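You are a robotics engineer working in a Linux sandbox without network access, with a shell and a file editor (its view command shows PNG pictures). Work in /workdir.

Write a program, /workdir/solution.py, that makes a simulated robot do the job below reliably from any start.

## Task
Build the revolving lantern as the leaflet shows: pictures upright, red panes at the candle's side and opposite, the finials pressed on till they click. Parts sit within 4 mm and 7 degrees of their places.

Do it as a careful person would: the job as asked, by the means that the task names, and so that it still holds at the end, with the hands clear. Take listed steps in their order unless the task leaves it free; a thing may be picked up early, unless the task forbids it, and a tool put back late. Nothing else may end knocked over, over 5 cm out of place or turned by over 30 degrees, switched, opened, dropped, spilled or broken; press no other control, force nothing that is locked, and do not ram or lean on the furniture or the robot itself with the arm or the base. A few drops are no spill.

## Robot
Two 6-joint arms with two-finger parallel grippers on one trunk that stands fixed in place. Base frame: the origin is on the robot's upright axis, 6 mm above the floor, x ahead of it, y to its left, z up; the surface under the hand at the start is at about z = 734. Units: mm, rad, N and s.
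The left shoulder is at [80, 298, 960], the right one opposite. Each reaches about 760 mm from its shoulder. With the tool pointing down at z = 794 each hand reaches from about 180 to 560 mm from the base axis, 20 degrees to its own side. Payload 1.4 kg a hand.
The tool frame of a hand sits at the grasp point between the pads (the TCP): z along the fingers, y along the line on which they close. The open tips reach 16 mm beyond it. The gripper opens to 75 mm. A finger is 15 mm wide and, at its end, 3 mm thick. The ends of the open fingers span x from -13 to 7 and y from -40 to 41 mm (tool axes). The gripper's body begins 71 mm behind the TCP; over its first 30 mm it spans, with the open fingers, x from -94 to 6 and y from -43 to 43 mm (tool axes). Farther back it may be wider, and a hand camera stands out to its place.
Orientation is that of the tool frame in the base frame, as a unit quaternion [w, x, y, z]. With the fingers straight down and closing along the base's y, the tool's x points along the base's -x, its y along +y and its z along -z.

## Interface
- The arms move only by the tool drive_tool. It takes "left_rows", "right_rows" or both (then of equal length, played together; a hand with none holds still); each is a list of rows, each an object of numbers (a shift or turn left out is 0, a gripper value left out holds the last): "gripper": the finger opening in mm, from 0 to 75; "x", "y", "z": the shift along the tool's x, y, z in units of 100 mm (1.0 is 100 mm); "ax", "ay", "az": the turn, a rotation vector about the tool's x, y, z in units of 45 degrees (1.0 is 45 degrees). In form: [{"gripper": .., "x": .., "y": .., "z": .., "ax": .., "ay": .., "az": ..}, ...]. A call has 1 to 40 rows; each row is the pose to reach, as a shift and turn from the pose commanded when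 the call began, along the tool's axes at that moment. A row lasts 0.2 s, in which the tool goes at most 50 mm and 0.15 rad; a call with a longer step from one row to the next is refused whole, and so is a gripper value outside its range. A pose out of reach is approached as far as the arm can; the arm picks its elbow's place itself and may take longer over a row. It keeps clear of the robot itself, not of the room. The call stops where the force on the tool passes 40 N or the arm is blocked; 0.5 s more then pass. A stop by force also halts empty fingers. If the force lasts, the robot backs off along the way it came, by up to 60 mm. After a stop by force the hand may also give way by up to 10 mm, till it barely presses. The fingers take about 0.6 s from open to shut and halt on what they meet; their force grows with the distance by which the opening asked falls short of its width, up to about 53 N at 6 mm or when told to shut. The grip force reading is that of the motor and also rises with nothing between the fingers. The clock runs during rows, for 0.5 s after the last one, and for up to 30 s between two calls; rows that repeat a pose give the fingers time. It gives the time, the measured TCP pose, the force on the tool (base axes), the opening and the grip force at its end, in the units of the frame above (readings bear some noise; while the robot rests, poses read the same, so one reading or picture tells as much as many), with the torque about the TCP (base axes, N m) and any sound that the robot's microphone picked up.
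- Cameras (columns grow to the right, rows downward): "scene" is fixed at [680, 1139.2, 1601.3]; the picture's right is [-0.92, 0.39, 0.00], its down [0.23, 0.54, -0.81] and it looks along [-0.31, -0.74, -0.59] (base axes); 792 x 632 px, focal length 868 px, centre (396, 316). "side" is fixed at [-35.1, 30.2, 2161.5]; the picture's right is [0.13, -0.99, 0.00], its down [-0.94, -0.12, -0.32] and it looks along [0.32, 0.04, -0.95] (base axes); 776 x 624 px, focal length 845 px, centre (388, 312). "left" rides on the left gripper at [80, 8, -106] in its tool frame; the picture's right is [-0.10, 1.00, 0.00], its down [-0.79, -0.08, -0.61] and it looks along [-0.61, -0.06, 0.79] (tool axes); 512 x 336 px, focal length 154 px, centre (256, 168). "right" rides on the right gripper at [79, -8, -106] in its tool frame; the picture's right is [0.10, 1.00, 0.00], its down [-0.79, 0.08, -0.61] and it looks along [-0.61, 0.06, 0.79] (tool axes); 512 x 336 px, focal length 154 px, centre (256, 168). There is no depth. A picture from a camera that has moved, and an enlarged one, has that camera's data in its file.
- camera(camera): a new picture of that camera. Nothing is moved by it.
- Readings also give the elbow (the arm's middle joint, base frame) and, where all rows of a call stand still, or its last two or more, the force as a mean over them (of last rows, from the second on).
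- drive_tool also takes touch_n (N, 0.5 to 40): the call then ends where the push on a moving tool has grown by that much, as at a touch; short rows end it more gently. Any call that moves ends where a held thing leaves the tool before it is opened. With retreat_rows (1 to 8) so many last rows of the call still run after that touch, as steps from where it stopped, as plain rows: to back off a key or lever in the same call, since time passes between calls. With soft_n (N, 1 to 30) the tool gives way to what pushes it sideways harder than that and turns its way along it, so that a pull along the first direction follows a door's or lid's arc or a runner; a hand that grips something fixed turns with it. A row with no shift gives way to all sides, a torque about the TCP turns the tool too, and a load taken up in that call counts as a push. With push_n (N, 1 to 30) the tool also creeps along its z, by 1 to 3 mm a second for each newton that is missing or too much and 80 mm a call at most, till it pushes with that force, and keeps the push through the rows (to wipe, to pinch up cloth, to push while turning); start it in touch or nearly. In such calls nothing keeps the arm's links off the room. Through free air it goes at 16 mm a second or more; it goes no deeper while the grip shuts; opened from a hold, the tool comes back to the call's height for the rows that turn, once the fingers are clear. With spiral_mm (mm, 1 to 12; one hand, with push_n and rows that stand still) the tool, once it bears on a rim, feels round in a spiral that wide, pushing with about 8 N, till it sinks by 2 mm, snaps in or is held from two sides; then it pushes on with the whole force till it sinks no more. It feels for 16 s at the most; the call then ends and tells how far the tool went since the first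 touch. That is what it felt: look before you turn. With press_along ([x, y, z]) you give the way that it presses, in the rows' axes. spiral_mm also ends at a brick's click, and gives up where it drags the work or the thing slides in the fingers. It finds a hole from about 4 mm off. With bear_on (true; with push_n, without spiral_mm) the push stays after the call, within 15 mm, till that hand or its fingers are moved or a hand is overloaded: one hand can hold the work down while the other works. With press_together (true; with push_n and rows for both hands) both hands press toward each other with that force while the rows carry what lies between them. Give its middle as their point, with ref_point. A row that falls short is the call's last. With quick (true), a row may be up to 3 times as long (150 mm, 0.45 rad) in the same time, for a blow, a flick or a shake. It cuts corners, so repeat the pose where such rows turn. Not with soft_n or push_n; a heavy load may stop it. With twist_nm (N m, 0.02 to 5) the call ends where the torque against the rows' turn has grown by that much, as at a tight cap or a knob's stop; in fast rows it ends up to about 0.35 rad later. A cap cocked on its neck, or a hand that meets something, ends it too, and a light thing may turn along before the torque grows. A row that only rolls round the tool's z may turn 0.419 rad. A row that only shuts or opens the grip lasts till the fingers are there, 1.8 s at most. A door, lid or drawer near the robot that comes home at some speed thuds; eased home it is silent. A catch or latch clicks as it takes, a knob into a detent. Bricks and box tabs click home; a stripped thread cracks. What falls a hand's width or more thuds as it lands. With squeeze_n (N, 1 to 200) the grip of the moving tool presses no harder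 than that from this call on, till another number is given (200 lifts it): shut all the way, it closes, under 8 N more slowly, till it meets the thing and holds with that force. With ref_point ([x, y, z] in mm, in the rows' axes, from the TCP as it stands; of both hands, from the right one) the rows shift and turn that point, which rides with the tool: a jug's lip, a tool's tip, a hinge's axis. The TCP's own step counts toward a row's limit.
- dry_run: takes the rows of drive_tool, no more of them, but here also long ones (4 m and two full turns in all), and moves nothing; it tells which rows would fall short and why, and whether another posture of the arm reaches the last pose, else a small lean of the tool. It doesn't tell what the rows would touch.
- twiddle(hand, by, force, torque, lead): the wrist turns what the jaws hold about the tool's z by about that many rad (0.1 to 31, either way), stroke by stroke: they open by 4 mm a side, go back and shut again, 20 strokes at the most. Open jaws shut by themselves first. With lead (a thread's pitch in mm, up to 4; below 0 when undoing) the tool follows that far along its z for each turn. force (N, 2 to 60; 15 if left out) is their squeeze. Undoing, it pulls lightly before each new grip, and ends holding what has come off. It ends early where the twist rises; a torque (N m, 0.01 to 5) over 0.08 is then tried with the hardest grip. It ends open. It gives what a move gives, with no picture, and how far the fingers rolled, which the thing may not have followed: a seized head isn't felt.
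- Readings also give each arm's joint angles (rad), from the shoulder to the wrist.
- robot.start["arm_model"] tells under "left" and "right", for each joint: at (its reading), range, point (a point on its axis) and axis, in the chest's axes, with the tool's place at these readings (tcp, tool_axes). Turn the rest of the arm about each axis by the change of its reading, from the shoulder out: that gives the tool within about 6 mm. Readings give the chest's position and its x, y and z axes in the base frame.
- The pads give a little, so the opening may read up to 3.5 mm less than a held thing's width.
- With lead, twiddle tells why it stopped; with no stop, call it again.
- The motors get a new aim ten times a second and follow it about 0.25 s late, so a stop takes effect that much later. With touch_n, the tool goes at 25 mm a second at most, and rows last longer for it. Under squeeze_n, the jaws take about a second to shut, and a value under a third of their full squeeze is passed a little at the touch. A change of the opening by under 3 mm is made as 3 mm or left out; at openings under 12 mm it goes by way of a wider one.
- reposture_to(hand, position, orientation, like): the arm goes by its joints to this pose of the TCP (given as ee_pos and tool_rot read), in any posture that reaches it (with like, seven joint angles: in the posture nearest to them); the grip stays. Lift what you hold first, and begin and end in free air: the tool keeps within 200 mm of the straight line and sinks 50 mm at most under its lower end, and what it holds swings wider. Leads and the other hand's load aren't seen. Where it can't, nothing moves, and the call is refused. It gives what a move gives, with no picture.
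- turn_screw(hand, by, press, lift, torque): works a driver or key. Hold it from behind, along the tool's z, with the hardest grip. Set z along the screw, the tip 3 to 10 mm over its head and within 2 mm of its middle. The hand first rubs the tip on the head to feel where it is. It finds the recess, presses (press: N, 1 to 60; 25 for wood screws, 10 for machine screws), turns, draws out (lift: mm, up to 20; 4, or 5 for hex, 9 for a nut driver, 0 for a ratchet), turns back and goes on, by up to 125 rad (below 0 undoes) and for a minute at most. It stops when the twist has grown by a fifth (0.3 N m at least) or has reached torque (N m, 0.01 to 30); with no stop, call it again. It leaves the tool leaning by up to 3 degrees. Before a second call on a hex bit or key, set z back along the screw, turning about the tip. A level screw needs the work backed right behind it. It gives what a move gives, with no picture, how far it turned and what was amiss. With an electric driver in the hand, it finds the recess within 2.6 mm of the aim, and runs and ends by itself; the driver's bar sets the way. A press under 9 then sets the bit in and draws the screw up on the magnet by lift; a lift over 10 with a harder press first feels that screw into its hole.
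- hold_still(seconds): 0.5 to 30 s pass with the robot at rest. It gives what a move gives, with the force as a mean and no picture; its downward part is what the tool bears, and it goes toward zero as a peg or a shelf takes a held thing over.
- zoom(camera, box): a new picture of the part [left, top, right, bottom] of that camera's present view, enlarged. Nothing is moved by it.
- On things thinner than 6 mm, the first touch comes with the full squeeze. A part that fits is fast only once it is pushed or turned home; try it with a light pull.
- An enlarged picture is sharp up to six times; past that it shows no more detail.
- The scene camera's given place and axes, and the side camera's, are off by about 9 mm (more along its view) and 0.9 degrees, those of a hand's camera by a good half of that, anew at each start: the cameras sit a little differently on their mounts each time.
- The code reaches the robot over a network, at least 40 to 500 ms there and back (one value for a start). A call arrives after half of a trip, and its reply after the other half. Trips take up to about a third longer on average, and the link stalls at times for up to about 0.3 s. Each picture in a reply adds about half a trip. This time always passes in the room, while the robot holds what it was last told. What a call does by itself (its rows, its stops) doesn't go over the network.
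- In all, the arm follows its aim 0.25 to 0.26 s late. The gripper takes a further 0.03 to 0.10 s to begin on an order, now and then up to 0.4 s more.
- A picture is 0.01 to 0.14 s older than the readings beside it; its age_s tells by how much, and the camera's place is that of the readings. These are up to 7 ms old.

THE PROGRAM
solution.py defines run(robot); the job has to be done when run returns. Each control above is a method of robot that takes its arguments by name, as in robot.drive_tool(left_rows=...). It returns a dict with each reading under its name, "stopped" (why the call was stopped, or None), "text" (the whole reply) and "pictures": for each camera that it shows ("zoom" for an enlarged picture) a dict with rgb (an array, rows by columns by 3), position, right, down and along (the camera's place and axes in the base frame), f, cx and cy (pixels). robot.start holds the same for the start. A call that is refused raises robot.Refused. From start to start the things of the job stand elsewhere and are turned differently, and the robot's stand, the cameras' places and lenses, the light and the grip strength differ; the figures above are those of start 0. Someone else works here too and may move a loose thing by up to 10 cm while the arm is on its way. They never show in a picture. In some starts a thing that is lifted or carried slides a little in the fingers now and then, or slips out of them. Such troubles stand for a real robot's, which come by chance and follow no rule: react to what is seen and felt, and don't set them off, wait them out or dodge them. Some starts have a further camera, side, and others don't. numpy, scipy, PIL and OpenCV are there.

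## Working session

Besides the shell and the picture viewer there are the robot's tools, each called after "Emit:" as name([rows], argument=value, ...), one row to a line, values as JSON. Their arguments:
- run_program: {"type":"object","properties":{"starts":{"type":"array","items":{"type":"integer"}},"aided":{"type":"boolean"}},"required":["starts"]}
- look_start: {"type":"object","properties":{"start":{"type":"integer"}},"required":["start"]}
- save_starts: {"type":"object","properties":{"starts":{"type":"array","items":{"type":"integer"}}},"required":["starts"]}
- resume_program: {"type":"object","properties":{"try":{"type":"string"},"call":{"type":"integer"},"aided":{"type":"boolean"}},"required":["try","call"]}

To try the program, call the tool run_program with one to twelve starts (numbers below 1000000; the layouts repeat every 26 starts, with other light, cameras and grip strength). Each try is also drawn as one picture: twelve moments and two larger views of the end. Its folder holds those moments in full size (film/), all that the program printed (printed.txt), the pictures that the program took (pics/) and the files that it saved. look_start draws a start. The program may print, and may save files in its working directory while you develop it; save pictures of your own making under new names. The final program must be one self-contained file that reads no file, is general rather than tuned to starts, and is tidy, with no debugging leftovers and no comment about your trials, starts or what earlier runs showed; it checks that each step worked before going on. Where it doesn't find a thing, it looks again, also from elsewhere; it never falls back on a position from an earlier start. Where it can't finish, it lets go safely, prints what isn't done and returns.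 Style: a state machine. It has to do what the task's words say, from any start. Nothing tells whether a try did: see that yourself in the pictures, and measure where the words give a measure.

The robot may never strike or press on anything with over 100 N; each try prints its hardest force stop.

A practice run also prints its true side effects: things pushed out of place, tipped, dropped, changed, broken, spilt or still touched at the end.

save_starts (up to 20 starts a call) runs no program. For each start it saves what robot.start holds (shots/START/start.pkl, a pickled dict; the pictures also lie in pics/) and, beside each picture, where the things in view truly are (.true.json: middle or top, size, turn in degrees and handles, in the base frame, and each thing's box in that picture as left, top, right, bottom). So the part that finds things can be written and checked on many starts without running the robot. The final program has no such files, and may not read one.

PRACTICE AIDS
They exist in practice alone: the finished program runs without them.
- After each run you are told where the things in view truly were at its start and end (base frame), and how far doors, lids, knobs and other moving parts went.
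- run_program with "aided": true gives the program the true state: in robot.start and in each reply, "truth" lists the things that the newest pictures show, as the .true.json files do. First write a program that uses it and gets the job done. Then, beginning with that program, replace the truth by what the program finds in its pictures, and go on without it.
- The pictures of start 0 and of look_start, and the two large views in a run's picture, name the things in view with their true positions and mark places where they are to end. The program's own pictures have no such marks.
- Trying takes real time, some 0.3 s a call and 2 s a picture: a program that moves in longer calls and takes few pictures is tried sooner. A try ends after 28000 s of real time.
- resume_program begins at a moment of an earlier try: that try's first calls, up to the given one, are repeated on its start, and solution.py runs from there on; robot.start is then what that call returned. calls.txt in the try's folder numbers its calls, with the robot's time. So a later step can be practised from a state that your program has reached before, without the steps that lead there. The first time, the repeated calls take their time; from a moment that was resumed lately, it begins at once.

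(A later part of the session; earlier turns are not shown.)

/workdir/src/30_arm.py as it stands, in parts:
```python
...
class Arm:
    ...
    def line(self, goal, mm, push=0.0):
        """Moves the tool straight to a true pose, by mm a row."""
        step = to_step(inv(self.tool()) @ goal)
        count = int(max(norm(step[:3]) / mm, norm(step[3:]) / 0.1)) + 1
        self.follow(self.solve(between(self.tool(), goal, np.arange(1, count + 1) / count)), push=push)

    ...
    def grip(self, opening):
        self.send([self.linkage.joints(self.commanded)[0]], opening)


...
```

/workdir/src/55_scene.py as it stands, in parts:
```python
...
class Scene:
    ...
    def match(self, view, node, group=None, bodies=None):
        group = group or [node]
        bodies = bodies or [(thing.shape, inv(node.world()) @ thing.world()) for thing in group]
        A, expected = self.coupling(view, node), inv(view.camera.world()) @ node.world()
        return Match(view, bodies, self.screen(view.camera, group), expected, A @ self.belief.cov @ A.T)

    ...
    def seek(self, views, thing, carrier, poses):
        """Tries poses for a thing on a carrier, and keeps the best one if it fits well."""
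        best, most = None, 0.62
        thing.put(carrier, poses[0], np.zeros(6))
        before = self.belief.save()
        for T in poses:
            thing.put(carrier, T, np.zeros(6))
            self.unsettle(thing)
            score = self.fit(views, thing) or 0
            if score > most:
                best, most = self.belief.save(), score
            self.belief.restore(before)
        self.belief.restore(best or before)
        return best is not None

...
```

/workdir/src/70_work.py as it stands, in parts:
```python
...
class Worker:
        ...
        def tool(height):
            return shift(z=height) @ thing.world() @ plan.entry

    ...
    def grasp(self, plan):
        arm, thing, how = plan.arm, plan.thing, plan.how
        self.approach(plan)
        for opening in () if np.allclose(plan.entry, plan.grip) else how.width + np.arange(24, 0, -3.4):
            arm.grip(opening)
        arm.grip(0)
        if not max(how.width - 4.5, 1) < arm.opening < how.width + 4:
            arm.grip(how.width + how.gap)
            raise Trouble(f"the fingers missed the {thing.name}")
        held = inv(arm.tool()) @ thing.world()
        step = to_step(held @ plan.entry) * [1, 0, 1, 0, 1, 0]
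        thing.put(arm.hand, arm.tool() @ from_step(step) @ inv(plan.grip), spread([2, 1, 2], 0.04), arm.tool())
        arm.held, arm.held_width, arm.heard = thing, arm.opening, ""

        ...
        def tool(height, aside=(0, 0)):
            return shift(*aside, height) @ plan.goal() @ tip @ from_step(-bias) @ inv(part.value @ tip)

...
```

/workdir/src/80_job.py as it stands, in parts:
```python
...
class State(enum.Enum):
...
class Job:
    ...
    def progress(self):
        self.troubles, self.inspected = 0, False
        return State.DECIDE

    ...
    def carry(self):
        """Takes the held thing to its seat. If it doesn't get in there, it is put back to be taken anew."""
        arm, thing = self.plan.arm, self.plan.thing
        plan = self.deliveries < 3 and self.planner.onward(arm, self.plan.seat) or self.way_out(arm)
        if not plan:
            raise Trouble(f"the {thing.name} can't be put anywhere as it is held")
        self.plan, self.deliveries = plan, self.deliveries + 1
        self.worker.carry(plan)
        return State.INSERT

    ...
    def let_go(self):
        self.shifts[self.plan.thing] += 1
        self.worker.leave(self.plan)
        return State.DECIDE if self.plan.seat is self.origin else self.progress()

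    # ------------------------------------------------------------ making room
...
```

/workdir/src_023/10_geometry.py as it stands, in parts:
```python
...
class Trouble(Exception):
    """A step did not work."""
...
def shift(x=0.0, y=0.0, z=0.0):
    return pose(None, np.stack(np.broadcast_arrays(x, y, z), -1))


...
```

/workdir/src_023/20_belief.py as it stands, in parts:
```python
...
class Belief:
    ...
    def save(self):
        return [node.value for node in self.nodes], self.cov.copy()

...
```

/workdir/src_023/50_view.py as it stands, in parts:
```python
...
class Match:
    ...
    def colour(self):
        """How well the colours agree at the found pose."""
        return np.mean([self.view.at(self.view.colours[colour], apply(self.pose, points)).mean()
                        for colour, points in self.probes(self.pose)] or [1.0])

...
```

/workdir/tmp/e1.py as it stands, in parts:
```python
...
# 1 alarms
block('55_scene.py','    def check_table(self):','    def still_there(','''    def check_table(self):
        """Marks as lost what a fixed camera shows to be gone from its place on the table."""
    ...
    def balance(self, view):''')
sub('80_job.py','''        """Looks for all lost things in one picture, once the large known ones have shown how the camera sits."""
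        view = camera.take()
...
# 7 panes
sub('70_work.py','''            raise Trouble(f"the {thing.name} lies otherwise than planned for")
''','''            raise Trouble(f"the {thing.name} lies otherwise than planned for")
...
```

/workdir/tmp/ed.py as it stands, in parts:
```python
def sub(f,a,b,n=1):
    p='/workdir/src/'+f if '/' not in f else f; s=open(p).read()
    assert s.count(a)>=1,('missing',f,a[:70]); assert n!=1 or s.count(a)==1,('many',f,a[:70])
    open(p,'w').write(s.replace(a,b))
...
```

```bash
cd /workdir && cat src/50_view* src/45_parts* src/20_belief*
```

```text
# ---------------------------------------------------------------- pictures

LEAST_DOUBT = np.diag(spread(0.02, 1e-4) ** 2)


def ramp(value, low, high):
    return np.clip((value - low) / (high - low), 0, 1)


def say(rates):
    """Weights for edge points, such that the few that alone pin down some motion aren't outvoted."""
    leverage = ((rates @ np.linalg.inv(rates.T @ rates + np.diag(spread(1, 0.02) ** -2))) * rates).sum(1)
    return leverage / leverage.sum()


class View:
    """One picture. Points are given in the camera's axes."""

    def __init__(self, picture, camera):
        self.camera, self.rgb, self.f = camera, picture["rgb"].astype(np.float32), picture["f"]
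        self.centre = np.array([picture["cx"], picture["cy"]]) - 0.5
        self.size = np.array(self.rgb.shape[1::-1])
        self.light = cv2.GaussianBlur((self.rgb / 255) ** 2.2, (0, 0), 0.7)

    def pixels(self, points):
        return points[..., :2] / np.maximum(points[..., 2:], 1) * self.f + self.centre

    def shows(self, points):
        pixels = self.pixels(points)
        return (points[..., 2] > 15) & (pixels > 2).all(-1) & (pixels < self.size - 3).all(-1)

    def at(self, image, points):
        u, v = np.moveaxis(np.clip(self.pixels(points) + 0.5, 0, self.size - 1).astype(int), -1, 0)
        return image[v, u]

    def colours(self):
        """How well each pixel fits each named colour, from 0 to 1."""
        even = cv2.GaussianBlur(self.rgb, (0, 0), 0.6) / self.camera.white.astype(np.float32)
        hue, chroma, value = np.moveaxis(cv2.cvtColor(even, cv2.COLOR_RGB2HSV), -1, 0)
        hue, chroma = wrap(hue, 360), chroma * value / (value + 0.04)
        tinted = ramp(chroma, 0.12, 0.26) * ramp(hue, -60, -45) * ramp(hue, 75, 62)
        contrast = cv2.morphologyEx(value, cv2.MORPH_GRADIENT, np.ones((int(self.f / 70) + 3,) * 2))
        return {"red": tinted * ramp(hue, 30, 18), "warm": tinted * ramp(hue, 8, 22), "wood": tinted * ramp(hue, -5, 8),
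                "vivid": tinted * ramp(chroma, 0.25, 0.45), "grey": ramp(chroma, 0.3, 0.15),
                "patterned": ramp(contrast, 0.05, 0.2), "tinted": tinted}

    def lines(self):
        """At half size, for eight directions: how clearly an edge with that normal runs near by."""
        small = cv2.pyrDown(self.rgb)
        gx, gy = (cv2.Sobel(small, -1, *order) / 8 for order in ((1, 0), (0, 1)))
        xx, xy, yy = (gx * gx).sum(2), (gx * gy).sum(2), (gy * gy).sum(2)
        maps = []
        for angle in np.arange(8) * PI / 4:
            facing = np.maximum((xx - yy) * np.cos(angle) + 2 * xy * np.sin(angle), 0) / (xx + yy + 8)
            edge = cv2.dilate((facing ** 2).astype(np.float32), np.ones((2, 2)))
            maps.append(cv2.GaussianBlur(edge, (0, 0), 1.0) - 0.7 * cv2.blur(edge, (25, 25)))
        return maps

    def normals(self, points, ways):
        along = unit(self.pixels(points + 0.1 * ways) - self.pixels(points))
        return along[:, ::-1] * [-1, 1]

    def crossings(self, pixels, normals, reach):
        """Where edges cross the normals, within reach pixels, and their strengths."""
        offsets = np.arange(-reach - 2, reach + 3.0)
        places = pixels[:, None] + offsets[:, None] * normals[:, None]
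        aside = (normals[:, ::-1] * [-1.5, 1.5])[:, None]
        light = sum(cv2.remap(self.light, (places + k * aside).astype(np.float32), None, cv2.INTER_LINEAR,
                              borderMode=cv2.BORDER_REPLICATE) for k in (-1, 0, 1)) / 3
        slope = norm(light[:, 2:] - light[:, :-2])
        before, peak, after = slope[:, :-2], slope[:, 1:-1], slope[:, 2:]
        grey = light ** (1 / 2.2) * 255
        strength = norm(grey[:, 3:-1] - grey[:, 1:-3]) / 2
        fine = np.clip((before - after) / 2 / np.minimum(before - 2 * peak + after, -1e-6), -0.5, 0.5)
        return offsets[2:-2] + fine, np.where((peak >= before) & (peak > after) & (strength > self.grain), strength, 0)

    def grain(self):
        grey = self.light[::4] ** (1 / 2.2) * 255
        return 0.6 + 1.6 * np.quantile(norm(grey[:, 2:] - grey[:, :-2]) / 2, 0.4)


class Camera(Node):
    """A camera on a hand, or a fixed one."""

    def __init__(self, robot, belief, name, arm=None):
        self.robot, self.name, self.arm = robot, name, arm
        picture = robot.start["pictures"][name]
        if arm:
            super().__init__(belief, arm.hand, arm.told_mount, spread([3.5, 3.5, 7], 0.006))
        else:
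            super().__init__(belief, None, camera_pose(picture), spread([7, 7, 14], 0.012))
        self.whole = View(picture, self)
        self.white = np.ones(3)
        self.misses = []        # the places where it has not found what was believed to be there

    def take(self, box=None):
        """A new picture, enlarged to the box if one is given."""
        if box is None:
            picture = self.robot.camera(camera=self.name)["pictures"][self.name]
        else:
            picture = self.robot.zoom(camera=self.name, box=box)["pictures"]["zoom"]
        if self.arm:
            self.arm.note_pose(camera_pose(picture) @ inv(self.arm.told_mount), self.arm.q, 0.0015)
        return View(picture, self)

    def take_of(self, places, margin):
        """A picture that holds the places (base frame), with margin mm around them."""
        points, size = apply(inv(self.world()), places), self.whole.size
        pixels = np.clip(self.whole.pixels(points), 0, size)
        pad = margin * self.whole.f / np.maximum(points[:, 2:], 40)
        low, high = np.maximum((pixels - pad).min(0), 0), np.minimum((pixels + pad).max(0), size)
        half = size * np.clip(((high - low) / size).max(), 1 / 6, 1) / 2
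        middle = np.clip((low + high) / 2, half, size - half)
        return self.take([int(round(x)) for x in np.r_[middle - half, middle + half]])


class Match:
    """The pose at which rigidly joined shapes best fit a picture, near an expected pose.

    bodies are (shape, pose) pairs in the group's own axes; screen tells which points (camera axes)
    other things hide; cov is the covariance of the expected pose, as a step in its own axes.
    """

    def __init__(self, view, bodies, screen, expected, cov):
        self.view, self.bodies, self.screen, self.expected = view, bodies, screen, expected
        self.cov = cov + LEAST_DOUBT
        self.pose, self.support, self.surprise, self.information = expected, 0.0, 0.0, np.zeros((6, 6))
        points, ways = self.outline(expected)
        self.count = len(points)
        if self.count >= 12:
            fits = [self.refine(*start) for start in self.starts(points, ways)]
            self.support, self.surprise, self.pose, self.information = max(fits, key=lambda f: f[0] - f[1] / 300)

    def outline(self, T):
        """Visible edge points, some pixels apart, and their directions."""
        view, eye, points, ways = self.view, inv(T)[:3, 3], [], []
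        for shape, X in self.bodies:
            stride = max(1, int(2.5 * apply(T @ X, shape.middle)[2] / view.f / Shape.STEP))
            p, w = (part[::stride] for part in shape.edges(apply(inv(X), eye)))
            points.append(apply(X, p))
            ways.append(w @ X[:3, :3].T)
        points, ways = np.vstack(points), np.vstack(ways)
        seen = apply(T, points)
        steps = norm(view.pixels(seen + ways @ T[:3, :3].T) - view.pixels(seen)) * seen[:, 2] / view.f
        kept = view.shows(seen) & (np.diff(np.cumsum(np.clip(steps, 0, 2)) // 2, prepend=0) > 0)
        for shape, X in self.bodies:
            kept[kept] = ~shape.hides(apply(inv(X), eye), apply(inv(X), points[kept]), -0.12)
        unscreened = kept.sum()
        kept[kept] = ~self.screen(seen[kept])
        self.share = kept.sum() / max(unscreened, 1)
        return points[kept], ways[kept]

    def probes(self, T):
        """The visible colour probes, as (colour, points) pairs."""
        for shape, X in self.bodies:
            for colour, points in shape.probes:
                seen = apply(T @ X, points)
                kept = self.view.shows(seen) & ~self.screen(seen)
                if kept.sum() >= 2:
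                    yield colour, apply(X, points[kept])

    def colour(self):
        """How well the colours agree at the found pose."""
        return np.mean([self.view.at(self.view.colours[colour], apply(self.pose, points)).mean()
                        for colour, points in self.probes(self.pose)] or [1.0])

    def rates(self, T, points, directions):
        """Pixels that the points move in the picture's directions, for each part of a step."""
        seen = apply(T, points)
        rows = np.c_[directions, -(directions * seen[:, :2]).sum(1) / seen[:, 2]] * self.view.f / seen[:, 2:] @ T[:3, :3]
        return np.c_[rows, np.cross(points, rows)]

    def starts(self, points, ways):
        """Poses to refine: likely ones, each slid over the picture to where it fits best."""
        view, T, cov = self.view, self.expected, self.cov
        J = self.rates(T, points, view.normals(apply(T, points), ways @ T[:3, :3].T))
        doubt = np.sqrt(((J @ cov) * J).sum(1).mean())
        if doubt < 2.5:
            return [(T, 2 + 2.5 * doubt)]
        middle = points.mean(0)
        sliding = self.rates(T, np.array([middle, middle]), np.eye(2))
        slide_cov = sliding @ cov @ sliding.T + np.eye(2)
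        gain = cov @ sliding.T @ np.linalg.inv(slide_cov)
        steps = np.random.default_rng(0).normal(size=(30, 6)) @ np.linalg.cholesky(cov).T
        steps = np.vstack([np.zeros(6), 1.2 * (steps - steps @ (gain @ sliding).T)])
        rest = np.sqrt(np.mean((steps @ J.T) ** 2))
        radius = int(min(2 * np.sqrt(np.trace(slide_cov)) + 2, 90))
        slides = np.stack(np.meshgrid(*[2.0 * np.arange(-radius, radius + 1)] * 2), -1)
        unlikely = ((slides @ np.linalg.inv(slide_cov)) * slides).sum(-1) / 250
        few, probes, found = np.searchsorted(np.cumsum(say(J)), np.arange(0.002, 1, 0.005)), list(self.probes(T)), []
        lines = [np.pad(image, radius) for image in view.lines]
        colours = {name: np.pad(view.colours[name][::2, ::2], radius, mode="edge") for name, _ in probes}

        def mean(images, seen):
            cells = (np.clip(view.pixels(seen), 0, view.size - 2) / 2 + 0.5).astype(int)
            return sum(image[v:v + 2 * radius + 1, u:u + 2 * radius + 1] for image, (u, v) in zip(images, cells)) / len(cells)

        for step in steps[:int(1 + rest ** 2 / 2)]:
            X = T @ from_step(step)
            seen = apply(X, points[few])
            normals = view.normals(seen, ways[few] @ X[:3, :3].T)
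            score = mean([lines[round(np.arctan2(y, x) * 8 / PI) % 8] for x, y in normals], seen) - unlikely
            score += sum(mean(itertools.repeat(colours[name]), apply(X, p)) for name, p in probes) * 0.3 / max(1, len(probes))
            wanted = view.pixels(apply(X, middle)) + slides.reshape(-1, 2)[score.argmax()]
            for _ in range(3):
                step = step + gain @ (wanted - view.pixels(apply(T @ from_step(step), middle)))
            found.append((score.max(), T @ from_step(step)))
        return [(X, np.clip(4 + rest, 5, 12)) for _, X in sorted(found, key=lambda f: -f[0])[:3]]

    def refine(self, T, reach):
        """Draws the outline onto the nearest edges: (support, surprise, pose, information)."""
        view, prior = self.view, np.linalg.inv(self.cov)
        for turn_number, reach in enumerate([*np.geomspace(reach, 2.5, int(2 + reach / 2.5)), 2.5]):
            if turn_number % 2 == 0:
                points, ways = self.outline(T)
            if len(points) < 12:
                return 0.0, 0.0, T, np.zeros((6, 6))
            seen = apply(T, points)
            normals = view.normals(seen, ways @ T[:3, :3].T)
            offsets, strengths = view.crossings(view.pixels(seen), normals, int(reach))
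            J, gone, step = self.rates(T, points, normals), to_step(inv(self.expected) @ T), np.zeros(6)
            for width in reach * np.array([0.7, 0.5, 0.35]):
                votes = strengths / (strengths + 5) * np.exp(-0.5 * ((offsets - (J @ step)[:, None]) / width) ** 2)
                best = np.arange(len(points)), votes.argmax(1)
                variance = (width ** 2 / 3 + (0.1 * view.f / seen[:, 2]) ** 2) * (2 + len(points) / 30)
                weighted = J.T * votes[best] / variance
                information = weighted @ J
                step = np.linalg.solve(information + prior, weighted @ offsets[best] - prior @ gone)
            T = T @ from_step(step)
        slack = 0.8 + 0.2 * view.f / seen[:, 2:]
        hits = np.where(np.abs(offsets - (J @ step)[:, None]) < slack, ramp(strengths, 0, 2.5 * view.grain), 0).max(1)
        gone = to_step(inv(self.expected) @ T)
        return hits @ say(J) * min(1, len(hits) / (0.6 * self.count)), gone @ prior @ gone, T, information


# ---------------------------------------------------------------- the parts, each standing on z = 0

QUARTERS = turn("z", np.arange(4) * PI / 2)
CORNERS = apply(QUARTERS, [56, 56, 0])[:, :2]
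WELL = (0, -30)


def around(radius, z=0.0, count=12):
    return circle(radius, z, count)


def round_rectangle(half_x, half_y, z):
    corners = rectangle(0, 0, half_x, half_y, z)
    return np.vstack(np.linspace(corners, np.roll(corners, 1, 0), 5)[:-1])


def on_axis(low, high, count):
    return np.outer(np.linspace(low, high, count), UP)


def base_shape():
    shape = Shape().block(0, 0, 76, 76, 0, 20).ring(*WELL, 20, 14.9).ring(0, 0, 20, 3.6).bulk(0, 0, 76, 76, 0, 20)
    for x, y in CORNERS:
        shape.loop(rectangle(x, y, 5.55, 5.55, 20))
    return shape.looks("red", round_rectangle(69, 69, 20)).looks("red", round_rectangle(25, 12, 20))


def frame_shape():
    shape = Shape()
    for x, y in CORNERS:
        shape.ring(x, y, 10, 4.2).ring(x, y, 0, 4.2)
    for half, z in itertools.product((44, 74), (0, 10)):
        shape.loop(rectangle(0, 0, half, half, z))
    for bar in (59, 0, 15, 74), (-59, 0, 15, 74), (0, 59, 74, 15), (0, -59, 74, 15):
        shape.solid(np.vstack([rectangle(*bar, 0), rectangle(*bar, 10)])).bulk(*bar, 0, 10)
    return shape.looks("red", round_rectangle(67, 67, 10)).looks("red", round_rectangle(50, 50, 10)).looks(
        "grey", round_rectangle(28, 28, 0))


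def post_shape():
    shape = Shape().block(0, 0, 5, 5, 0.3, 14).lathe((138, 3.5), (159.5, 3.5), (161, 2), smooth=True).ring(0, 0, 160.4, 2.8)
    for x, y in CORNERS / 10:
        shape.block(x, y, 3.3, 3.3, 14, 138)
    shape.solid(np.vstack([rectangle(0, 0, 5, 5, z) for z in (14, 138)]))
    return shape.bulk(0, 0, 9, 9, 0, 138).bulk(0, 0, 4, 4, 138, 161).looks("warm", on_axis(22, 134, 12))


def spindle_shape():
    shape = Shape().lathe((0.3, 2.6), (1.2, 3), (14, 3), (14, 9), (26, 9), (30, 3), (93, 3), (93, 6.5), (96, 6.5), (96, 3))
    shape.lathe((96, 3), (132.6, 3), (137, 1), smooth=True).ring(0, 0, 137, 1)
    return shape.bulk(0, 0, 9, 9, 0, 30).bulk(0, 0, 5, 5, 30, 137).looks("warm", on_axis(18, 130, 14))


def pane_shape():
    shape = Shape().block(0, 0, 50.6, 1.5, 0, 122).bulk(0, 0, 50.5, 1.5, 0, 122)
    for side in -1, 1:
        shape.printed(rectangle(0, 61, 43.9, 55.3, 1.5 * side)[:, [0, 2, 1]], [0, side, 0])
    return shape.looks("vivid", round_rectangle(40, 42, 0)[:, [0, 2, 1]] + 72 * UP)


def candle_shape():
    shape = Shape().lathe((0, 14), (30, 14)).lathe((30, 2), (34, 3.5), (46, 0.4), smooth=True)
    shape.bulk(0, 0, 13, 13, 0, 30).bulk(0, 0, 3, 3, 30, 46)
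    return shape.looks("warm", on_axis(32, 39, 3)).looks("grey", around(11, 22))


def wheel_shape():
    shape = Shape().lathe((0, 35.5), (40.7, 35.5)).lathe((40.7, 7.4), (66, 7.4)).ring(0, 0, 66, 3.6)
    shape.bulk(0, 0, 34, 34, 0, 43).bulk(0, 0, 7, 7, 43, 66)
    return shape.looks("red", on_axis(47, 61, 4)).looks("grey", around(28, 30)).looks("patterned", around(30, 38))


def finial_shape():
    shape = Shape().lathe((0, 9), (12, 9)).lathe((12, 9), (14.3, 9.5), (17.5, 8.8), (20.5, 7.2), (26, 1.6), smooth=True)
    shape.ring(0, 0, 0, 4.8).ring(0, 0, 26, 1.6).bulk(0, 0, 9, 9, 0, 25)
    return shape.looks("warm", [*around(5, 4, 4), *around(5, 15, 4), 21 * UP])


def post_rack_shape():
    shape = Shape().block(0, 0, 135, 25, 0, 22).bulk(0, 0, 135, 25, 0, 22)
    return shape.looks("wood", round_rectangle(128, 18, 22))


def pane_rack_shape():
    shape = Shape().block(0, 0, 60, 70, 0, 8).bulk(0, 0, 60, 70, 0, 8)
    for y in PANE_SLOTS:
        shape.block(0, y - 5.6, 45, 3.2, 8, 31.3).block(0, y + 5.6, 45, 3.2, 8, 31.3).bulk(0, y, 45, 9, 8, 31.3)
    return shape.looks("wood", round_rectangle(54, 64, 8))


def leaflet_shape():
    """The leaflet on its stand; its foot runs along y and it leans back toward +x."""
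    slope = np.array([0.53, 0, 0.848])

    def spots(ys, heights):
        return [[0, y, 0] + s * slope for y in ys for s in heights]

    shape = Shape().loop(spots([210], [0, 297]) + spots([-210], [297, 0]))
    shape.solid(spots([-210, 210], [0, 297]) + [[190, -210, 0], [190, 210, 0]])
    for y in range(-200, 201, 80):
        shape.edge(*spots([y], [10, 262]))
    for z in range(0, 250, 32):
        shape.bulk(95 + z * 0.31, 0, 95 - z * 0.31, 210, z, z + 30)
    columns = np.arange(-160, 161, 80)
    shape.looks("tinted", spots([*columns - 20, *columns + 20], [35, 70]))
    return shape.looks("grey", spots(columns + 12, [102, 143, 232])).looks("tinted", spots(columns - 16, [172]))


def finger_shape(side):
    """One finger in the tool's axes, with its pad in the plane y = 0."""
    mirror = np.array([1, side, 1])
    tip, knee, root = mirror * [[6, 2.9, 13.5], [6.1, 7.7, -13.7], [6.1, 25, -55]]
    pad = mirror * [[6, 0, 13.6], [-7.7, 0, 13], [-46, 1.2, -34.6], [-75, 2, -66], [6, 2, -66]]
    shape = Shape().edge(tip, knee).edge(knee, root).edge(pad[0], tip).edge(pad[0], pad[1]).edge(pad[1], pad[2])
    shape.solid([*pad[:3], pad[4], tip, knee, mirror * [-7.7, 2.5, 13]])
    return shape.solid([knee, root, [6, 0, -13.7], *pad[2:], mirror * [-75, 10, -66]])


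def outline_shape():
    """The room that the finished lantern will take."""
    return Shape().bulk(0, 0, 80, 80, 0, 146)


def trunk_shape():
    shape = Shape()
    for box in (0, 0, 155, 430, 770, 843), (0, 0, 32, 32, 843, 1500), (60, 298, 50, 50, 843, 982), (60, -298, 50, 50, 843, 982):
        shape.block(*box).bulk(*box)
    return shape


FINGERS = {side: finger_shape(side) for side in (-1, 1)}
WELL_RIM = Shape().ring(*WELL, 20, 14.9).solid(np.vstack([rectangle(0, 0, 76, 76, z) for z in (0, 20)]))
POST_SLOTS = (-55, 0, 55, 110)
PANE_SLOTS = (-54, -18, 18, 54)
PANE_GROUND = np.array([[x, 0, z] for x in range(-36, 37, 8) for z in range(44, 109, 8) if abs(x) > 30 or z > 95])


# ---------------------------------------------------------------- what is believed

class Belief:
    """The joint covariance of the errors of all nodes."""

    def __init__(self):
        self.nodes = []
        self.cov = np.zeros((0, 0))

    def add(self, node, sigma):
        n = len(self.cov)
        self.nodes.append(node)
        self.cov = np.pad(self.cov, (0, len(sigma)))
        self.cov[n:, n:] = np.diag(np.square(sigma))
        return slice(n, n + len(sigma))

    def save(self):
        return [node.value for node in self.nodes], self.cov.copy()

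    def restore(self, saved, step=None):
        self.cov = saved[1].copy()
        for node, value in zip(self.nodes, saved[0]):
            node.value = value if step is None else node.stepped(value, step[node.index])


def spread(mm, rad):
    return np.r_[np.broadcast_to(mm, 3), np.broadcast_to(rad, 3)].astype(float)


class Node:
    """A frame whose pose on its parent is uncertain."""

    def __init__(self, belief, parent, value, sigma):
        self.belief, self.parent, self.value = belief, parent, value
        self.index = belief.add(self, sigma)

    @staticmethod
    def stepped(value, step):
        return value @ from_step(step)

    def world(self):
        return self.value if self.parent is None else self.parent.world() @ self.value

    def motion(self):
        """How each error in the belief moves this frame, as small steps in the base frame."""
        M = np.zeros((6, len(self.belief.cov))) if self.parent is None else self.parent.motion()
        M[:, self.index] = adjoint(self.world())
        return M

    def put(self, parent, world, sigma, axes=None):
        """Forgets what was known and sets the frame on a parent."""
        self.parent, self.value = parent, inv(parent.world()) @ world
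        self.belief.cov[self.index] = self.belief.cov[:, self.index] = 0
        self.doubt(sigma, axes)

    def doubt(self, sigma, axes=None):
        """Adds uncertainty, given in some frame; by default upright axes at the node."""
        world = self.world()
        A = adjoint(inv(world) @ (shift(*world[:3, 3]) if axes is None else axes)) * sigma
        self.belief.cov[self.index, self.index] += A @ A.T

    def fade(self, keep, sigma):
        """Lets a passing error about zero partly give way to a new one."""
        self.value = from_step(to_step(self.value) * keep)
        self.belief.cov[self.index] *= keep
        self.belief.cov[:, self.index] *= keep
        self.belief.cov[self.index, self.index] += np.diag(sigma ** 2) * (1 - keep ** 2)
```

```bash
cd /workdir && sed -n 95,340p src/30_arm.py
```

```text
        torques = [sum(-9.81e-3 * kg * (np.cross(centre - p[j], UP) * frames[j][..., :3, k]).sum(-1)
                       for link, kg, centre in masses if link >= j)
                   for j, k in enumerate((2, 1, 1, 1, 0, 2))]
        return np.stack(torques, -1)


class Calibration:
    """The node that tells where the tool truly is for the motors' angles q."""

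    SIGMA = np.r_[spread(2.5, 0.007),                       # the arm's footing
                  0.002, 0.005, 0.005, 0.04, 0.04, 0.04,    # the joints' zeros
                  1.0, 2.0, 2.0, 1.5,                       # the links' lengths
                  0.4, 0.5]                                 # the sag of arm and wrist

    def __init__(self, belief, linkage):
        self.belief, self.linkage = belief, linkage
        self.value = np.zeros(len(self.SIGMA))
        self.index = belief.add(self, self.SIGMA)
        self.q = linkage.first_q
        self.side_of_play = np.zeros(6)
        self.known = (None, None)

    @staticmethod
    def stepped(value, step):
        return value + step

    def footing(self, value):
        """The zeros' errors turn the tool, but leave its place at the start about as it is read."""
        link = self.linkage
        undo = link.first_pose[:3, 3] - link.tool(link.first_q + value[6:12])[:3, 3]
        return shift(*(link.root + undo)) @ from_step(value[:6]) @ shift(*-link.root)

    def bend(self, q, value):
        sag = SAG * (1 + np.repeat(value[16:18], 3)) * self.linkage.weight(q)
        return value[6:12] + sag - PLAY * self.side_of_play

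    def frames(self, q, value=None):
        value = self.value if value is None else value
        return self.footing(value) @ np.array(self.linkage.frames(q + self.bend(q, value), value[12:16]))

    def tool(self, q, value=None):
        return self.frames(q, value)[-1]

    def joints(self, T):
        q, reached = self.linkage.joints(inv(self.footing(self.value)) @ T, self.value[12:16])
        return q - self.bend(q - self.value[6:12], self.value), reached

    def world(self):
        key = self.value.tobytes() + self.q.tobytes()
        if key != self.known[0]:
            self.known = (key, self.tool(self.q))
        return self.known[1]

    def motion(self):
        M, back = np.zeros((6, len(self.belief.cov))), inv(self.world())
        nudged = np.array([self.tool(self.q, self.value + d) for d in 1e-5 * np.eye(len(self.value))])
        M[:, self.index] = to_step(nudged @ back).T / 1e-5
        return M


class Arm:
    """Drives one arm so that its joints come to rest where they are wanted, in spite of friction."""

    def __init__(self, robot, belief, side):
        self.robot, self.side = robot, side
        self.linkage = Linkage(robot.start, side)
        self.calibration = Calibration(belief, self.linkage)
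        self.hand = Node(belief, self.calibration, pose(), WOBBLE)
        self.told_mount = inv(self.linkage.first_pose) @ camera_pose(robot.start["pictures"][side])
        self.commanded = self.linkage.first_pose
        self.opening = robot.start[side + "_opening"]
        self.force = np.zeros(3)
        self.heard = ""
        self.held, self.held_width, self.load = None, 0.0, 0.0

    @property
    def q(self):
        return self.calibration.q

    def tool(self, q=None):
        return self.hand.world() if q is None else self.calibration.tool(q) @ self.hand.value

    def joints(self, T):
        """The joint angles for true tool poses, and how far (rad) they are inside their limits."""
        q, reached = self.calibration.joints(T @ inv(self.hand.value))
        room = np.minimum(q - self.linkage.low, self.linkage.high - q).min(-1)
        return q, np.where(reached, room, -1.0)

    def body_balls(self, q):
        frames = self.calibration.frames(q)
        parts = [moved(frames[link], balls) for link, balls in LINK_BALLS.items()]
        return np.concatenate(parts + [moved(frames[-1], CAMERA_BALLS)], -2)

    def finger_balls(self, q, opening):
        return moved(self.tool(q), finger_balls(opening))

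    def guard_balls(self, q, opening):
        """Balls round the arm, where it is read to be, that the robot's own control keeps off its trunk."""
        frames = self.linkage.frames(q)
        hand = np.vstack([finger_balls(opening), LINK_BALLS[6], [82, 0, -119, 25]]) + [0, 0, 0, 15]
        links = [moved(frames[link], LINK_BALLS[link] + [0, 0, 0, 6]) for link in (2, 3)]
        return np.concatenate([*links, moved(frames[-1], hand)], -2)

    def fingers(self):
        """The fingers' shapes and their poses in the tool's axes."""
        return [(shape, shift(y=side * self.opening / 2)) for side, shape in FINGERS.items()]

    def note_pose(self, T, q, sigma):
        """Takes in a read tool pose together with coarser joint angles."""
        near = self.linkage.tool(q)
        error = np.r_[T[:3, 3] - near[:3, 3], to_step(T @ inv(near))[3:]]
        scale = 1 / spread(0.15, 0.0015)
        J = self.linkage.jacobian(q) * scale[:, None]
        q = q + np.linalg.solve(J.T @ J + np.eye(6) / sigma ** 2, J.T @ (error * scale))
        moved, calibration = q - self.q, self.calibration
        calibration.side_of_play = np.clip(calibration.side_of_play + moved / PLAY[0], -1, 1)
        calibration.q = q
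        self.hand.fade(0.95 * np.exp(-norm(moved) / 0.5), WOBBLE)

    def note(self, reply):
        self.note_pose(self.read_pose(reply), self.linkage.from_reading(reply[self.side + "_joint angles"]), 0.0006)
        self.opening = reply[self.side + "_opening"]
        self.force = np.array(reply.get(self.side + "_mean force", reply[self.side + "_ft_force"]))
        self.heard += reply["text"]

    def read_pose(self, reply):
        w, x, y, z = reply[self.side + "_tool_rot"]
        return pose(Rotation.from_quat([x, y, z, w]).as_matrix(), reply[self.side + "_ee_pos"])

    def anchor(self, reply):
        """Commands the pose that was read, so that it is known from where the next rows count."""
        self.commanded = self.read_pose(reply)
        with contextlib.suppress(self.robot.Refused):
            self.note(self.robot.reposture_to(hand=self.side, position=reply[self.side + "_ee_pos"],
                                              orientation=reply[self.side + "_tool_rot"],
                                              like=reply[self.side + "_joint angles"]))

    def send(self, aims, opening=None):
        """Plays the motors' aims as rows."""
        targets = self.linkage.tool(np.array(aims))
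        for begin in range(0, len(targets), 40):
            part = targets[begin:begin + 40]
            steps = to_step(inv(self.commanded) @ part) / spread(100, PI / 4)
            rows = [dict(zip(("x", "y", "z", "ax", "ay", "az"), map(float, step))) for step in steps]
            if opening is not None:
                rows[0]["gripper"] = float(np.clip(opening, 0, 75))
            reply = self.robot.drive_tool(**{self.side + "_rows": rows})
            self.note(reply)
            self.commanded = part[-1]
            if reply["stopped"] or "out of reach" in reply["text"]:
                self.anchor(reply)
                raise Trouble(reply["stopped"] or f"the {self.side} arm fell short of a pose")

    def follow(self, path, opening=None, push=0.0):
        """Goes through joint angles, one a row, each aim leading by what friction and load take.

        push is the force (or one for each row) with which the tool is to press down.
        """
        path = np.array(path)
        at, way, aims = self.q, np.zeros(6), []
        friction = FRICTION + FRICTION_BY_LOAD * np.abs(self.linkage.weight(path))
        for q, drag, force in zip(path, friction, np.broadcast_to(push, len(path))):
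            moves = np.abs(q - at) > 0.0005
            way, at = np.where(moves, np.sign(q - at), way), np.where(moves, q, at)
            aims.append(q + way * drag + (self.load - force) * self.levers(q) / STIFFNESS)
        aims = np.clip(aims, self.linkage.low, self.linkage.high)
        self.send(self.spaced(self.linkage.joints(self.commanded)[0], aims, 48, 0.145), opening)

    def levers(self, q):
        """The joints' torques (N m) for each N with which the hand lifts."""
        q = q + self.calibration.bend(q, self.calibration.value)
        point = apply(self.held.value, self.held.shape.middle) if self.held else 16 * UP
        return self.linkage.jacobian(q, apply(self.linkage.tool(q), point))[2] / 1000

    def spaced(self, begin, corners, mm, rad):
        """Joint angles through the corners, such that no step of the tool exceeds mm or rad."""
        out = []
        for end in corners:
            for count in itertools.count(1):
                leg = np.linspace(begin, end, count + 1)
                T = self.linkage.tool(leg)
                steps = to_step(inv(T[:-1]) @ T[1:])
                if norm(steps[:, :3]).max() <= mm and norm(steps[:, 3:]).max() <= rad:
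                    break
            out += list(leg[1:])
            begin = end
        return out

    def solve(self, poses):
        path, room = self.joints(poses)
        if room.min() < -0.05:
            raise Trouble(f"a pose is out of the {self.side} arm's reach")
        return path

    def glide(self, corners, opening=None):
        """Goes by the joints through the corners, slowing down at each."""
        path = [self.q]
        for end in corners:
            count = len(self.spaced(path[-1], [end], 42, 0.13))
            gone = np.cumsum([0.4, *np.ones(count - 1), 0.45, 0.15]) / count
            path += list(path[-1] + np.outer(gone, end - path[-1]))
        self.follow(path[1:], opening)

    def line(self, goal, mm, push=0.0):
        """Moves the tool straight to a true pose, by mm a row."""
        step = to_step(inv(self.tool()) @ goal)
        count = int(max(norm(step[:3]) / mm, norm(step[3:]) / 0.1)) + 1
        self.follow(self.solve(between(self.tool(), goal, np.arange(1, count + 1) / count)), push=push)

    def stroke(self, top, bottom, settled):
        """Goes up to one true pose and straight down to another, in a way that repeats well.

        Joints that the stroke hardly turns get a run-up, which ends at the fraction settled of the way.
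        """
        gone = np.linspace(0, 1, 9)
        path = self.solve(between(top, bottom, gone))
        travel = path[-1] - path[0]
        run_up = np.where(travel < -0.003, -1, 1) * np.maximum(RUN_UP - np.abs(travel) * settled, 0)
        path -= np.outer(ramp(gone, settled, 0), run_up)
        self.follow([*self.spaced(self.q, path[:1], 12, 0.1), *path])

    def press(self, force):
        """Presses down where the tool is, with a force that grows to so many N."""
        forces = np.r_[np.linspace(0, force, int(force / 3) + 2)[1:], force]
        self.follow([self.q] * len(forces), push=forces)

    def relax(self):
        """Aims the motors at where they are, so that the arm neither pushes nor lifts."""
        self.load = 0.0
        self.follow([self.q])

    def clicked(self):
        return "snap" in self.heard or "click" in self.heard

    def grip(self, opening):
        self.send([self.linkage.joints(self.commanded)[0]], opening)


def camera_pose(picture):
    axes = np.transpose([picture["right"], picture["down"], picture["along"]])
    return pose(Rotation.from_matrix(axes).as_matrix(), picture["position"])
```

```bash
cd /workdir && cat src/90_dev.py tmp/patch_drop.py tmp/ck.py tmp/ed.py; ls runs | tail -30
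```

```text
# ================================================================ DEV ONLY
import warnings; warnings.filterwarnings('ignore', 'Duplicate')
import sys, io, pickle, time, zipfile, zlib, base64, traceback
np.set_printoptions(linewidth=200, suppress=True, precision=1)
class D: n = 0; t = 0; job = None; robot = None; pic = None; rec = None; text = ''; recs = []; truth = []
def log(*a):
    with open('log.txt', 'a') as f: print(D.n, *a, file=f)
def f6(s): return '[%.1f %.1f %.1f|%.0f %.0f %.0f]' % (*s[:3], *(1000 * np.asarray(s[3:])))
def store(name, data):
    with zipfile.ZipFile('rec.zip', 'a') as z: z.writestr(name, data)
def flush():
    for r in D.recs: store('%04d.pkl' % r['n'], pickle.dumps(r))
    D.recs = []; D.rec = None
class Proxy:
    def __getattr__(self, k):
        v = getattr(D.robot, k)
        if k in ('start', 'Refused'): return v
        def call(**kw):
            if k not in ('zoom', 'camera') or len(D.recs) > 20: flush()
            r = v(**kw); D.n += 1; D.t = r.get('time_s', D.t)
            if 'truth' in r: D.truth = r['truth']
            if k in ('zoom', 'camera'):
                p = dict(r['pictures']['zoom' if k == 'zoom' else kw['camera']])
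                p['rgb'] = cv2.imencode('.jpg', p['rgb'][:, :, ::-1], [1, 90, cv2.IMWRITE_JPEG_SAMPLING_FACTOR, cv2.IMWRITE_JPEG_SAMPLING_FACTOR_444])[1].tobytes()
                D.rec = dict(n=D.n, cam=kw['camera'], pic=p, m=[], truth=r.get('truth')); D.recs.append(D.rec)
            else:
                odd = [l for l in r['text'].split('\n') if not l.startswith(('left_', 'right_', 'time_s', 'chest', 'stopped', 'left joints', 'right joints'))]
                if odd or r['stopped']: log('TEXT', r['stopped'], odd)
            return r
        return call
def snap(S):
    N = S.belief.nodes
    return dict(v=[(n.value, N.index(n.parent) if getattr(n, 'parent', None) is not None else None, getattr(n, 'lost', None)) for n in N],
                a=[(a.q, a.opening, a.calibration.side_of_play) for a in S.arms])
def hook(cls, name):
    def deco(f):
        old = getattr(cls, name)
        def new(self, *a, **k): return f(old, self, *a, **k)
        new.__name__ = name; setattr(cls, name, new)
    return deco
def shapes(S): return {t.name: t.shape for t in S.things}
class P(pickle.Pickler):
    def persistent_id(self, o):
        if isinstance(o, Proxy): return 'P'
        if isinstance(o, Shape): return 'S' + [k for k, t in ((t.name, t.shape) for t in D.job.scene.things) if t is o][0]
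        if isinstance(o, type) and globals().get(o.__name__) is o: return 'G' + o.__name__
class U(pickle.Unpickler):
    def persistent_load(self, k):
        return Proxy() if k == 'P' else globals()[k[1:]] if k[0] == 'G' else globals()[{'top frame': 'frame', 'vane wheel': 'wheel'}.get(k[1:], k[1:]).replace(' ', '_') + '_shape']()
@hook(Job, 'step')
def _(old, job):
    D.job = job
    if not OFFLINE and job.state.name in ('DECIDE', 'CARRY', 'INSERT', 'RECOVER'):
        try: b = io.BytesIO(); P(b).dump(job); store('ck%04d' % D.n, zlib.compress(b.getvalue()))
        except Exception as e: log('NOCK', e)
    if job.state.name not in ('DECIDE', 'PICK', 'INSERT', 'LET_GO'): log('== %s t=%.0f cpu=%.0f' % (job.state.name, D.t, time.process_time()))
    if job.state.name == STOP_AT: job.state = State.DONE; return
    old(job)
@hook(Trouble, '__init__')
def _(old, e, *a): log('TROUBLE', *a); old(e, *a)
@hook(Camera, 'take')
def _(old, cam, *a):
    view = old(cam, *a); view.rec = D.rec; return view
@hook(Scene, 'match')
def _(old, S, view, node, group=None, bodies=None):
    m = old(S, view, node, group, bodies); name = getattr(node, 'name', 'fingers'); R = view.rec
    m.e = e = dict(name=name, i=S.belief.nodes.index(node), sup=m.support, sur=m.surprise, count=m.count, exp=m.expected, pose=m.pose, cov=m.cov, ok=False, n=len(m.bodies))
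    if 'snap' not in R: R['snap'] = snap(S); R['white'] = view.camera.white
    if m.count >= 12: R['m'].append(e)
    return m
@hook(Scene, 'accept')
def _(old, S, m, node, *a):
    m.e['ok'] = True; old(S, m, node, *a)
def brief(R=None):
    out = {}; M = (R or D.rec)['m']
    for e in M:
        if e['i'] not in out or (e['ok'], e['sup']) > (out[e['i']]['ok'], out[e['i']]['sup']): out[e['i']] = e
    return ' '.join('%s%s:%.0f/%.0f/%.1f%s' % ('' if e['ok'] else '!', e['name'].split()[-1][:4], e['sup'] * 100, e['sur'], norm(e['pose'][:3, 3] - e['exp'][:3, 3]), '*' * (sum(x['i'] == e['i'] for x in M) > 1)) for e in out.values() if e['count'] >= 20)
@hook(Scene, 'look')
def _(old, S, cams, *a, **k):
    r = old(S, cams, *a, **k)
    for R in D.recs[-len(cams):]: log('  look', R['n'], R['cam'][0], brief(R))
    return r
@hook(Scene, 'seek')
def _(old, S, views, t, *a):
    r = old(S, views, t, *a); log('  SEEK', r, [brief(v.rec) for v in views], t.middle()); return r
@hook(Scene, 'identify')
def _(old, S, cam, t, *a, **k):
    r = old(S, cam, t, *a, **k); log('  identify', cam.name, brief(), t.middle()); return r
@hook(Scene, 'look_at_fingers')
def _(old, S, arm):
    old(S, arm); log('  fingers', arm.side, brief(), f6(to_step(inv(arm.told_mount) @ arm.camera.value)))
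def lean(T): return 'lean %.0f' % np.degrees(np.arccos(min(1, -T[2, 2])) * -np.sign(T[2, 0]))
@hook(Worker, 'approach')
def _(old, W, plan, *a):
    log('GRASP', plan.thing.name if plan.how.width else 'HOOK', plan.arm.side, plan.thing.middle(), lean(plan.thing.world() @ plan.grip) + (' skew %.2f' % plan.how.skews[plan.choice] if np.any(plan.how.skews) else ''), 'cost %.1f' % plan.cost)
    D.ref = lambda: (plan.thing.world() @ plan.entry, plan.arm.tool(), plan.arm)
    try: return old(W, plan, *a)
    finally: D.ref = None
@hook(Worker, 'insert')
def _(old, W, plan):
    arm, seat = plan.arm, plan.seat
    part = arm.held; log('INSERT', part.name, seat.name, (plan.goal())[:3, 3], lean(arm.tool()), 'q', np.array2string(arm.q, precision=2))
    D.ref = lambda: (plan.goal() @ shift(z=seat.tip), part.world() @ shift(z=seat.tip), arm)
    return old(W, plan)
def err():
    if not getattr(D, 'ref', None): return ''
    G, T, arm = D.ref(); R = turn('z', -arm.q[0])[:3, :3]
    return f6(np.r_[R @ (T[:3, 3] - G[:3, 3]), R @ to_step(T @ inv(G))[3:]])
@hook(Worker, 'watch')
def _(old, W, *a, **k):
    r = old(W, *a, **k); log('  seen', err()); return r
for _name in 'stroke', 'line', 'press', 'grip', 'rub':
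    if hasattr(Arm, _name):
        @hook(Arm, _name)
        def _(old, arm, *a, _name=_name, **k):
            r = old(arm, *a, **k); log(' ', _name, '%.0f' % a[0] if _name in ('press', 'grip') else '', err(), 'F', arm.force, 'open %.1f' % arm.opening); return r
@hook(Arm, 'glide')
def _(old, arm, corners, *a):
    old(arm, corners, *a); log('  glide', arm.side[0], len(corners), arm.tool()[:3, 3].round(), 'off %.0f' % (1000 * np.abs(arm.q - corners[-1]).max()), 'open %.1f' % arm.opening)
_print = print
def print(*a, **k):
    s = str(a[0])
    if sys.exc_info()[0] and not isinstance(sys.exc_info()[1], Trouble): log('TROUBLE EXC', traceback.format_exc())
    if k or not s.startswith('Not done: no part') and s != D.text or not D.text.startswith(s[:10]): _print(*a, **k)
    if not k: D.text = s
def run(robot):
    D.robot = robot
    if CHECKPOINT:
        job = U(io.BytesIO(zlib.decompress(base64.b64decode(CHECKPOINT[1])))).load(); D.n = CHECKPOINT[0]
    else:
        job = Job(Proxy())
        for c in [*job.scene.fixed, *[a.camera for a in job.scene.arms]]: c.whole.rgb = c.whole.light = None
    try:
        exec(PATCH, dict(globals(), job=job)); job.run()
    except Exception: print(traceback.format_exc()[-200:]); log(traceback.format_exc())
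    flush(); print('calls', D.n, 't', D.t)
rng=np.random.default_rng(int(abs(job.robot.start['left_ee_pos'][0])*10)+SEED)
todo=dict(DROPS); st=dict(left=None)
old_send, old_grasp = Arm.send, Worker.grasp
def grasp(W, plan):
    old_grasp(W, plan); n=plan.thing.name
    st['left']=None
    if todo.get(n,0)>rng.uniform() and job.state is State.PICK: st['left']=int(rng.integers(3,26))
    if n in todo: todo[n]-=1
def send(arm, aims, opening=None):
    if arm.held and st['left'] is not None and opening is None:
        if st['left']<len(aims):
            k=st['left']; st['left']=None; part=arm.linkage.tool(np.array(aims))[:k+2]
            rows=[dict(zip(("x","y","z","ax","ay","az"),map(float,s))) for s in to_step(inv(arm.commanded)@part)/spread(100,PI/4)]
            rows[k]['gripper']=float(arm.opening+9); r=arm.robot.drive_tool(**{arm.side+'_rows':rows}); arm.note(r); arm.anchor(r)
            r=arm.robot.hold_still(seconds=1.5); job.scene.fixed[0].take(); t0=D.truth; job.scene.fixed[-1].take_of(np.array([arm.tool()[:3,3],[*arm.tool()[:2,3],740]]),130)
            log('DROP', arm.held.name, 'from', arm.held.corners()[:,2].min().round()-job.scene.table_z().round(), {(*t['centre'][:2],round(t['centre'][2]-job.scene.table_z()),t['tilt']) for t in t0+D.truth if t['name'].endswith(arm.held.name) and (t['tilt']>3 or arm.held.name not in ('post','pane'))})
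            raise Trouble('forced drop')
        st['left']-=len(aims)
    old_send(arm, aims, opening)
Arm.send, Worker.grasp = send, grasp
# load a run's checkpoint and recorded pictures as views
import sys; sys.path+=['tmp']
exec(open('tmp/lib.py').read())
import io,zipfile,zlib,os,re
class Proxy: pass
class U(pickle.Unpickler):
    def persistent_load(self,k):
        return Proxy() if k=='P' else (lambda *a:0) if k=='L' else globals()[k[1:]] if k[0]=='G' else SH(k[1:])
@functools.cache
def SH(n): return globals()[{'top frame':'frame','vane wheel':'wheel'}.get(n,n).replace(' ','_')+'_shape']()
for _n in 'on_base','between_posts','on_pegs':
    if not hasattr(Lantern,_n): setattr(Lantern,_n,lambda *a:0)
@functools.cache
def Z(run): return zipfile.ZipFile(f'runs/{run}/rec.zip')
def ck(run,n):
    job=U(io.BytesIO(zlib.decompress(Z(run).read('ck%04d'%n)))).load()
    for t in job.scene.things:
        if not hasattr(t,'firm'): t.firm=isinstance(t.parent,Thing)
    return job
def cks(run): return sorted({int(n[2:]) for n in Z(run).namelist() if n.startswith('ck')})
def rec(run,n):
    r=pickle.loads(Z(run).read('%04d.pkl'%n)); r['pic']['rgb']=cv2.imdecode(np.frombuffer(r['pic']['rgb'],np.uint8),1)[:,:,::-1]; return r
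def view(S,run,n):
    r=rec(run,n); cam=next(c for c in S.fixed+[a.camera for a in S.arms] if c.name==r['cam'])
    if cam.arm: cam.arm.note_pose(camera_pose(r['pic'])@inv(cam.arm.told_mount),cam.arm.q,.0015)
    v=View(r['pic'],cam); v.r=r; return v
def inserts(run): return [(int(l.split()[0]),l.split()[2]) for l in open(f'runs/{run}/log.txt') if re.match(r'\d+ INSERT',l)]
def sub(f,a,b,n=1):
    p='/workdir/src/'+f if '/' not in f else f; s=open(p).read()
    assert s.count(a)>=1,('missing',f,a[:70]); assert n!=1 or s.count(a)==1,('many',f,a[:70])
    open(p,'w').write(s.replace(a,b))
def block(f,a,b,new):
    """replace from a up to (not including) b"""
    p='/workdir/src/'+f; s=open(p).read(); i=s.index(a); j=s.index(b,i+1) if b else len(s)
    open(p,'w').write(s[:i]+new+s[j:])
021_start26
021_start27
021_start28
021_start33
022_start15
023_start52
023_start53
023_start54
023_start55
023_start57
023_start58
023_start59
023_start61
023_start65
023_start69
023_start72
023_start77
024_start77
025_start77
026_start77
027_start101
027_start78
027_start81
027_start82
027_start86
027_start88
027_start90
027_start92
027_start94
027_start99
```

```bash
cd /workdir && cp -r src src_027 && cat > tmp/p1.py <<'EOF'
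exec(open('tmp/ed.py').read())
sub('55_scene.py','''            if score > most:
                best, most = self.belief.save(), score
''','''            if score > most and max(self.match(view, thing).colour() for view in views) > 0.5:
                best, most = self.belief.save(), score
''')
sub('70_work.py','''            arm.grip(how.width + how.gap)
            raise Trouble(f"the fingers missed''','''            arm.grip(arm.opening + 12)
            arm.line(shift(z=how.lift) @ arm.tool(), 7)
            raise Trouble(f"the fingers missed''')
sub('80_job.py','''        arm, thing = self.plan.arm, self.plan.thing
        plan = self.deliveries''','''        arm, thing = self.plan.arm, self.plan.thing
        self.planner.daring += 0.4
        plan = self.deliveries''')
sub('80_job.py','''        return State.DECIDE if self.plan.seat is self.origin else self.progress()
''','''        if self.plan.seat is self.origin:
            raise Trouble(f"the {self.plan.thing.name} had to be put back")
        return self.progress()
''')
EOF
python3 tmp/p1.py; cat tmp/slip2.py | head -30; python3 tmp/slip2.py 013 2>&1 | tail -30
```

```text
import re,glob,sys
tot=0;runs=0
for f in sorted(glob.glob('runs/0[1-9]*_start*/log.txt')):
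    if f[5:8]<sys.argv[1]: continue
    held=None;k=0;runs+=1
    for l in open(f):
        m=re.match(r'(\d+) GRASP (.*?) (left|right)',l)
        if m: name,side=m[2],m[3][0]; held=None; continue
        m=re.match(r'(\d+)\s+(grip \d+|line|stroke|press|glide \w).* open ([\d.]+)',l)
        if not m: continue
        o=float(m[3])
        if m[2]=='grip 0' and held is None:
            if o>1: held=o; steps=[]; k+=1; tot+=1
            elif name!='HOOK': print(f[5:-8],m[1],name,'MISS no',k+1)
        elif m[2].startswith('grip') and m[2]!='grip 0': held=None
        elif held and (not m[2].startswith('glide') or m[2][-1]==side):
            steps.append(m[2][:5])
            if o<.5*held: print(f[5:-8],m[1],name,'no',k,steps[-4:],len(steps)); held=None
print(tot,'grasps',runs,'runs')
020_start22 82 base no 2 ['line', 'grip '] 2
020_start23 79 base no 2 ['grip '] 1
021_start14 686 finial MISS no 22
021_start24 351 top frame no 11 ['grip '] 1
021_start24 525 top frame no 18 ['grip '] 1
021_start33 108 finial no 3 ['line', 'glide', 'grip '] 3
021_start33 128 base no 4 ['line', 'grip '] 2
027_start101 108 candle no 3 ['line', 'grip '] 2
027_start101 127 candle MISS no 4
027_start78 221 vane wheel no 7 ['line', 'glide', 'grip '] 3
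027_start78 245 post no 8 ['line', 'grip '] 2
027_start82 141 vane wheel no 4 ['grip '] 1
027_start82 203 post no 6 ['line', 'grip '] 2
027_start82 236 post no 7 ['line', 'grip '] 2
027_start86 181 spindle no 6 ['line', 'glide', 'grip '] 3
027_start88 223 post no 7 ['line', 'grip '] 2
027_start90 108 candle no 3 ['line', 'grip '] 2
027_start90 127 candle MISS no 4
027_start90 146 candle MISS no 4
027_start90 163 candle MISS no 4
027_start90 195 candle MISS no 4
027_start92 144 candle no 4 ['line', 'glide', 'strok', 'grip '] 4
027_start92 159 spindle no 5 ['grip '] 1
027_start94 83 candle no 2 ['grip '] 1
027_start94 140 spindle no 4 ['line', 'grip '] 2
027_start94 193 vane wheel no 6 ['line', 'grip '] 2
027_start99 103 candle no 3 ['grip '] 1
027_start99 122 candle MISS no 4
027_start99 160 candle MISS no 4
1380 grasps 80 runs
```

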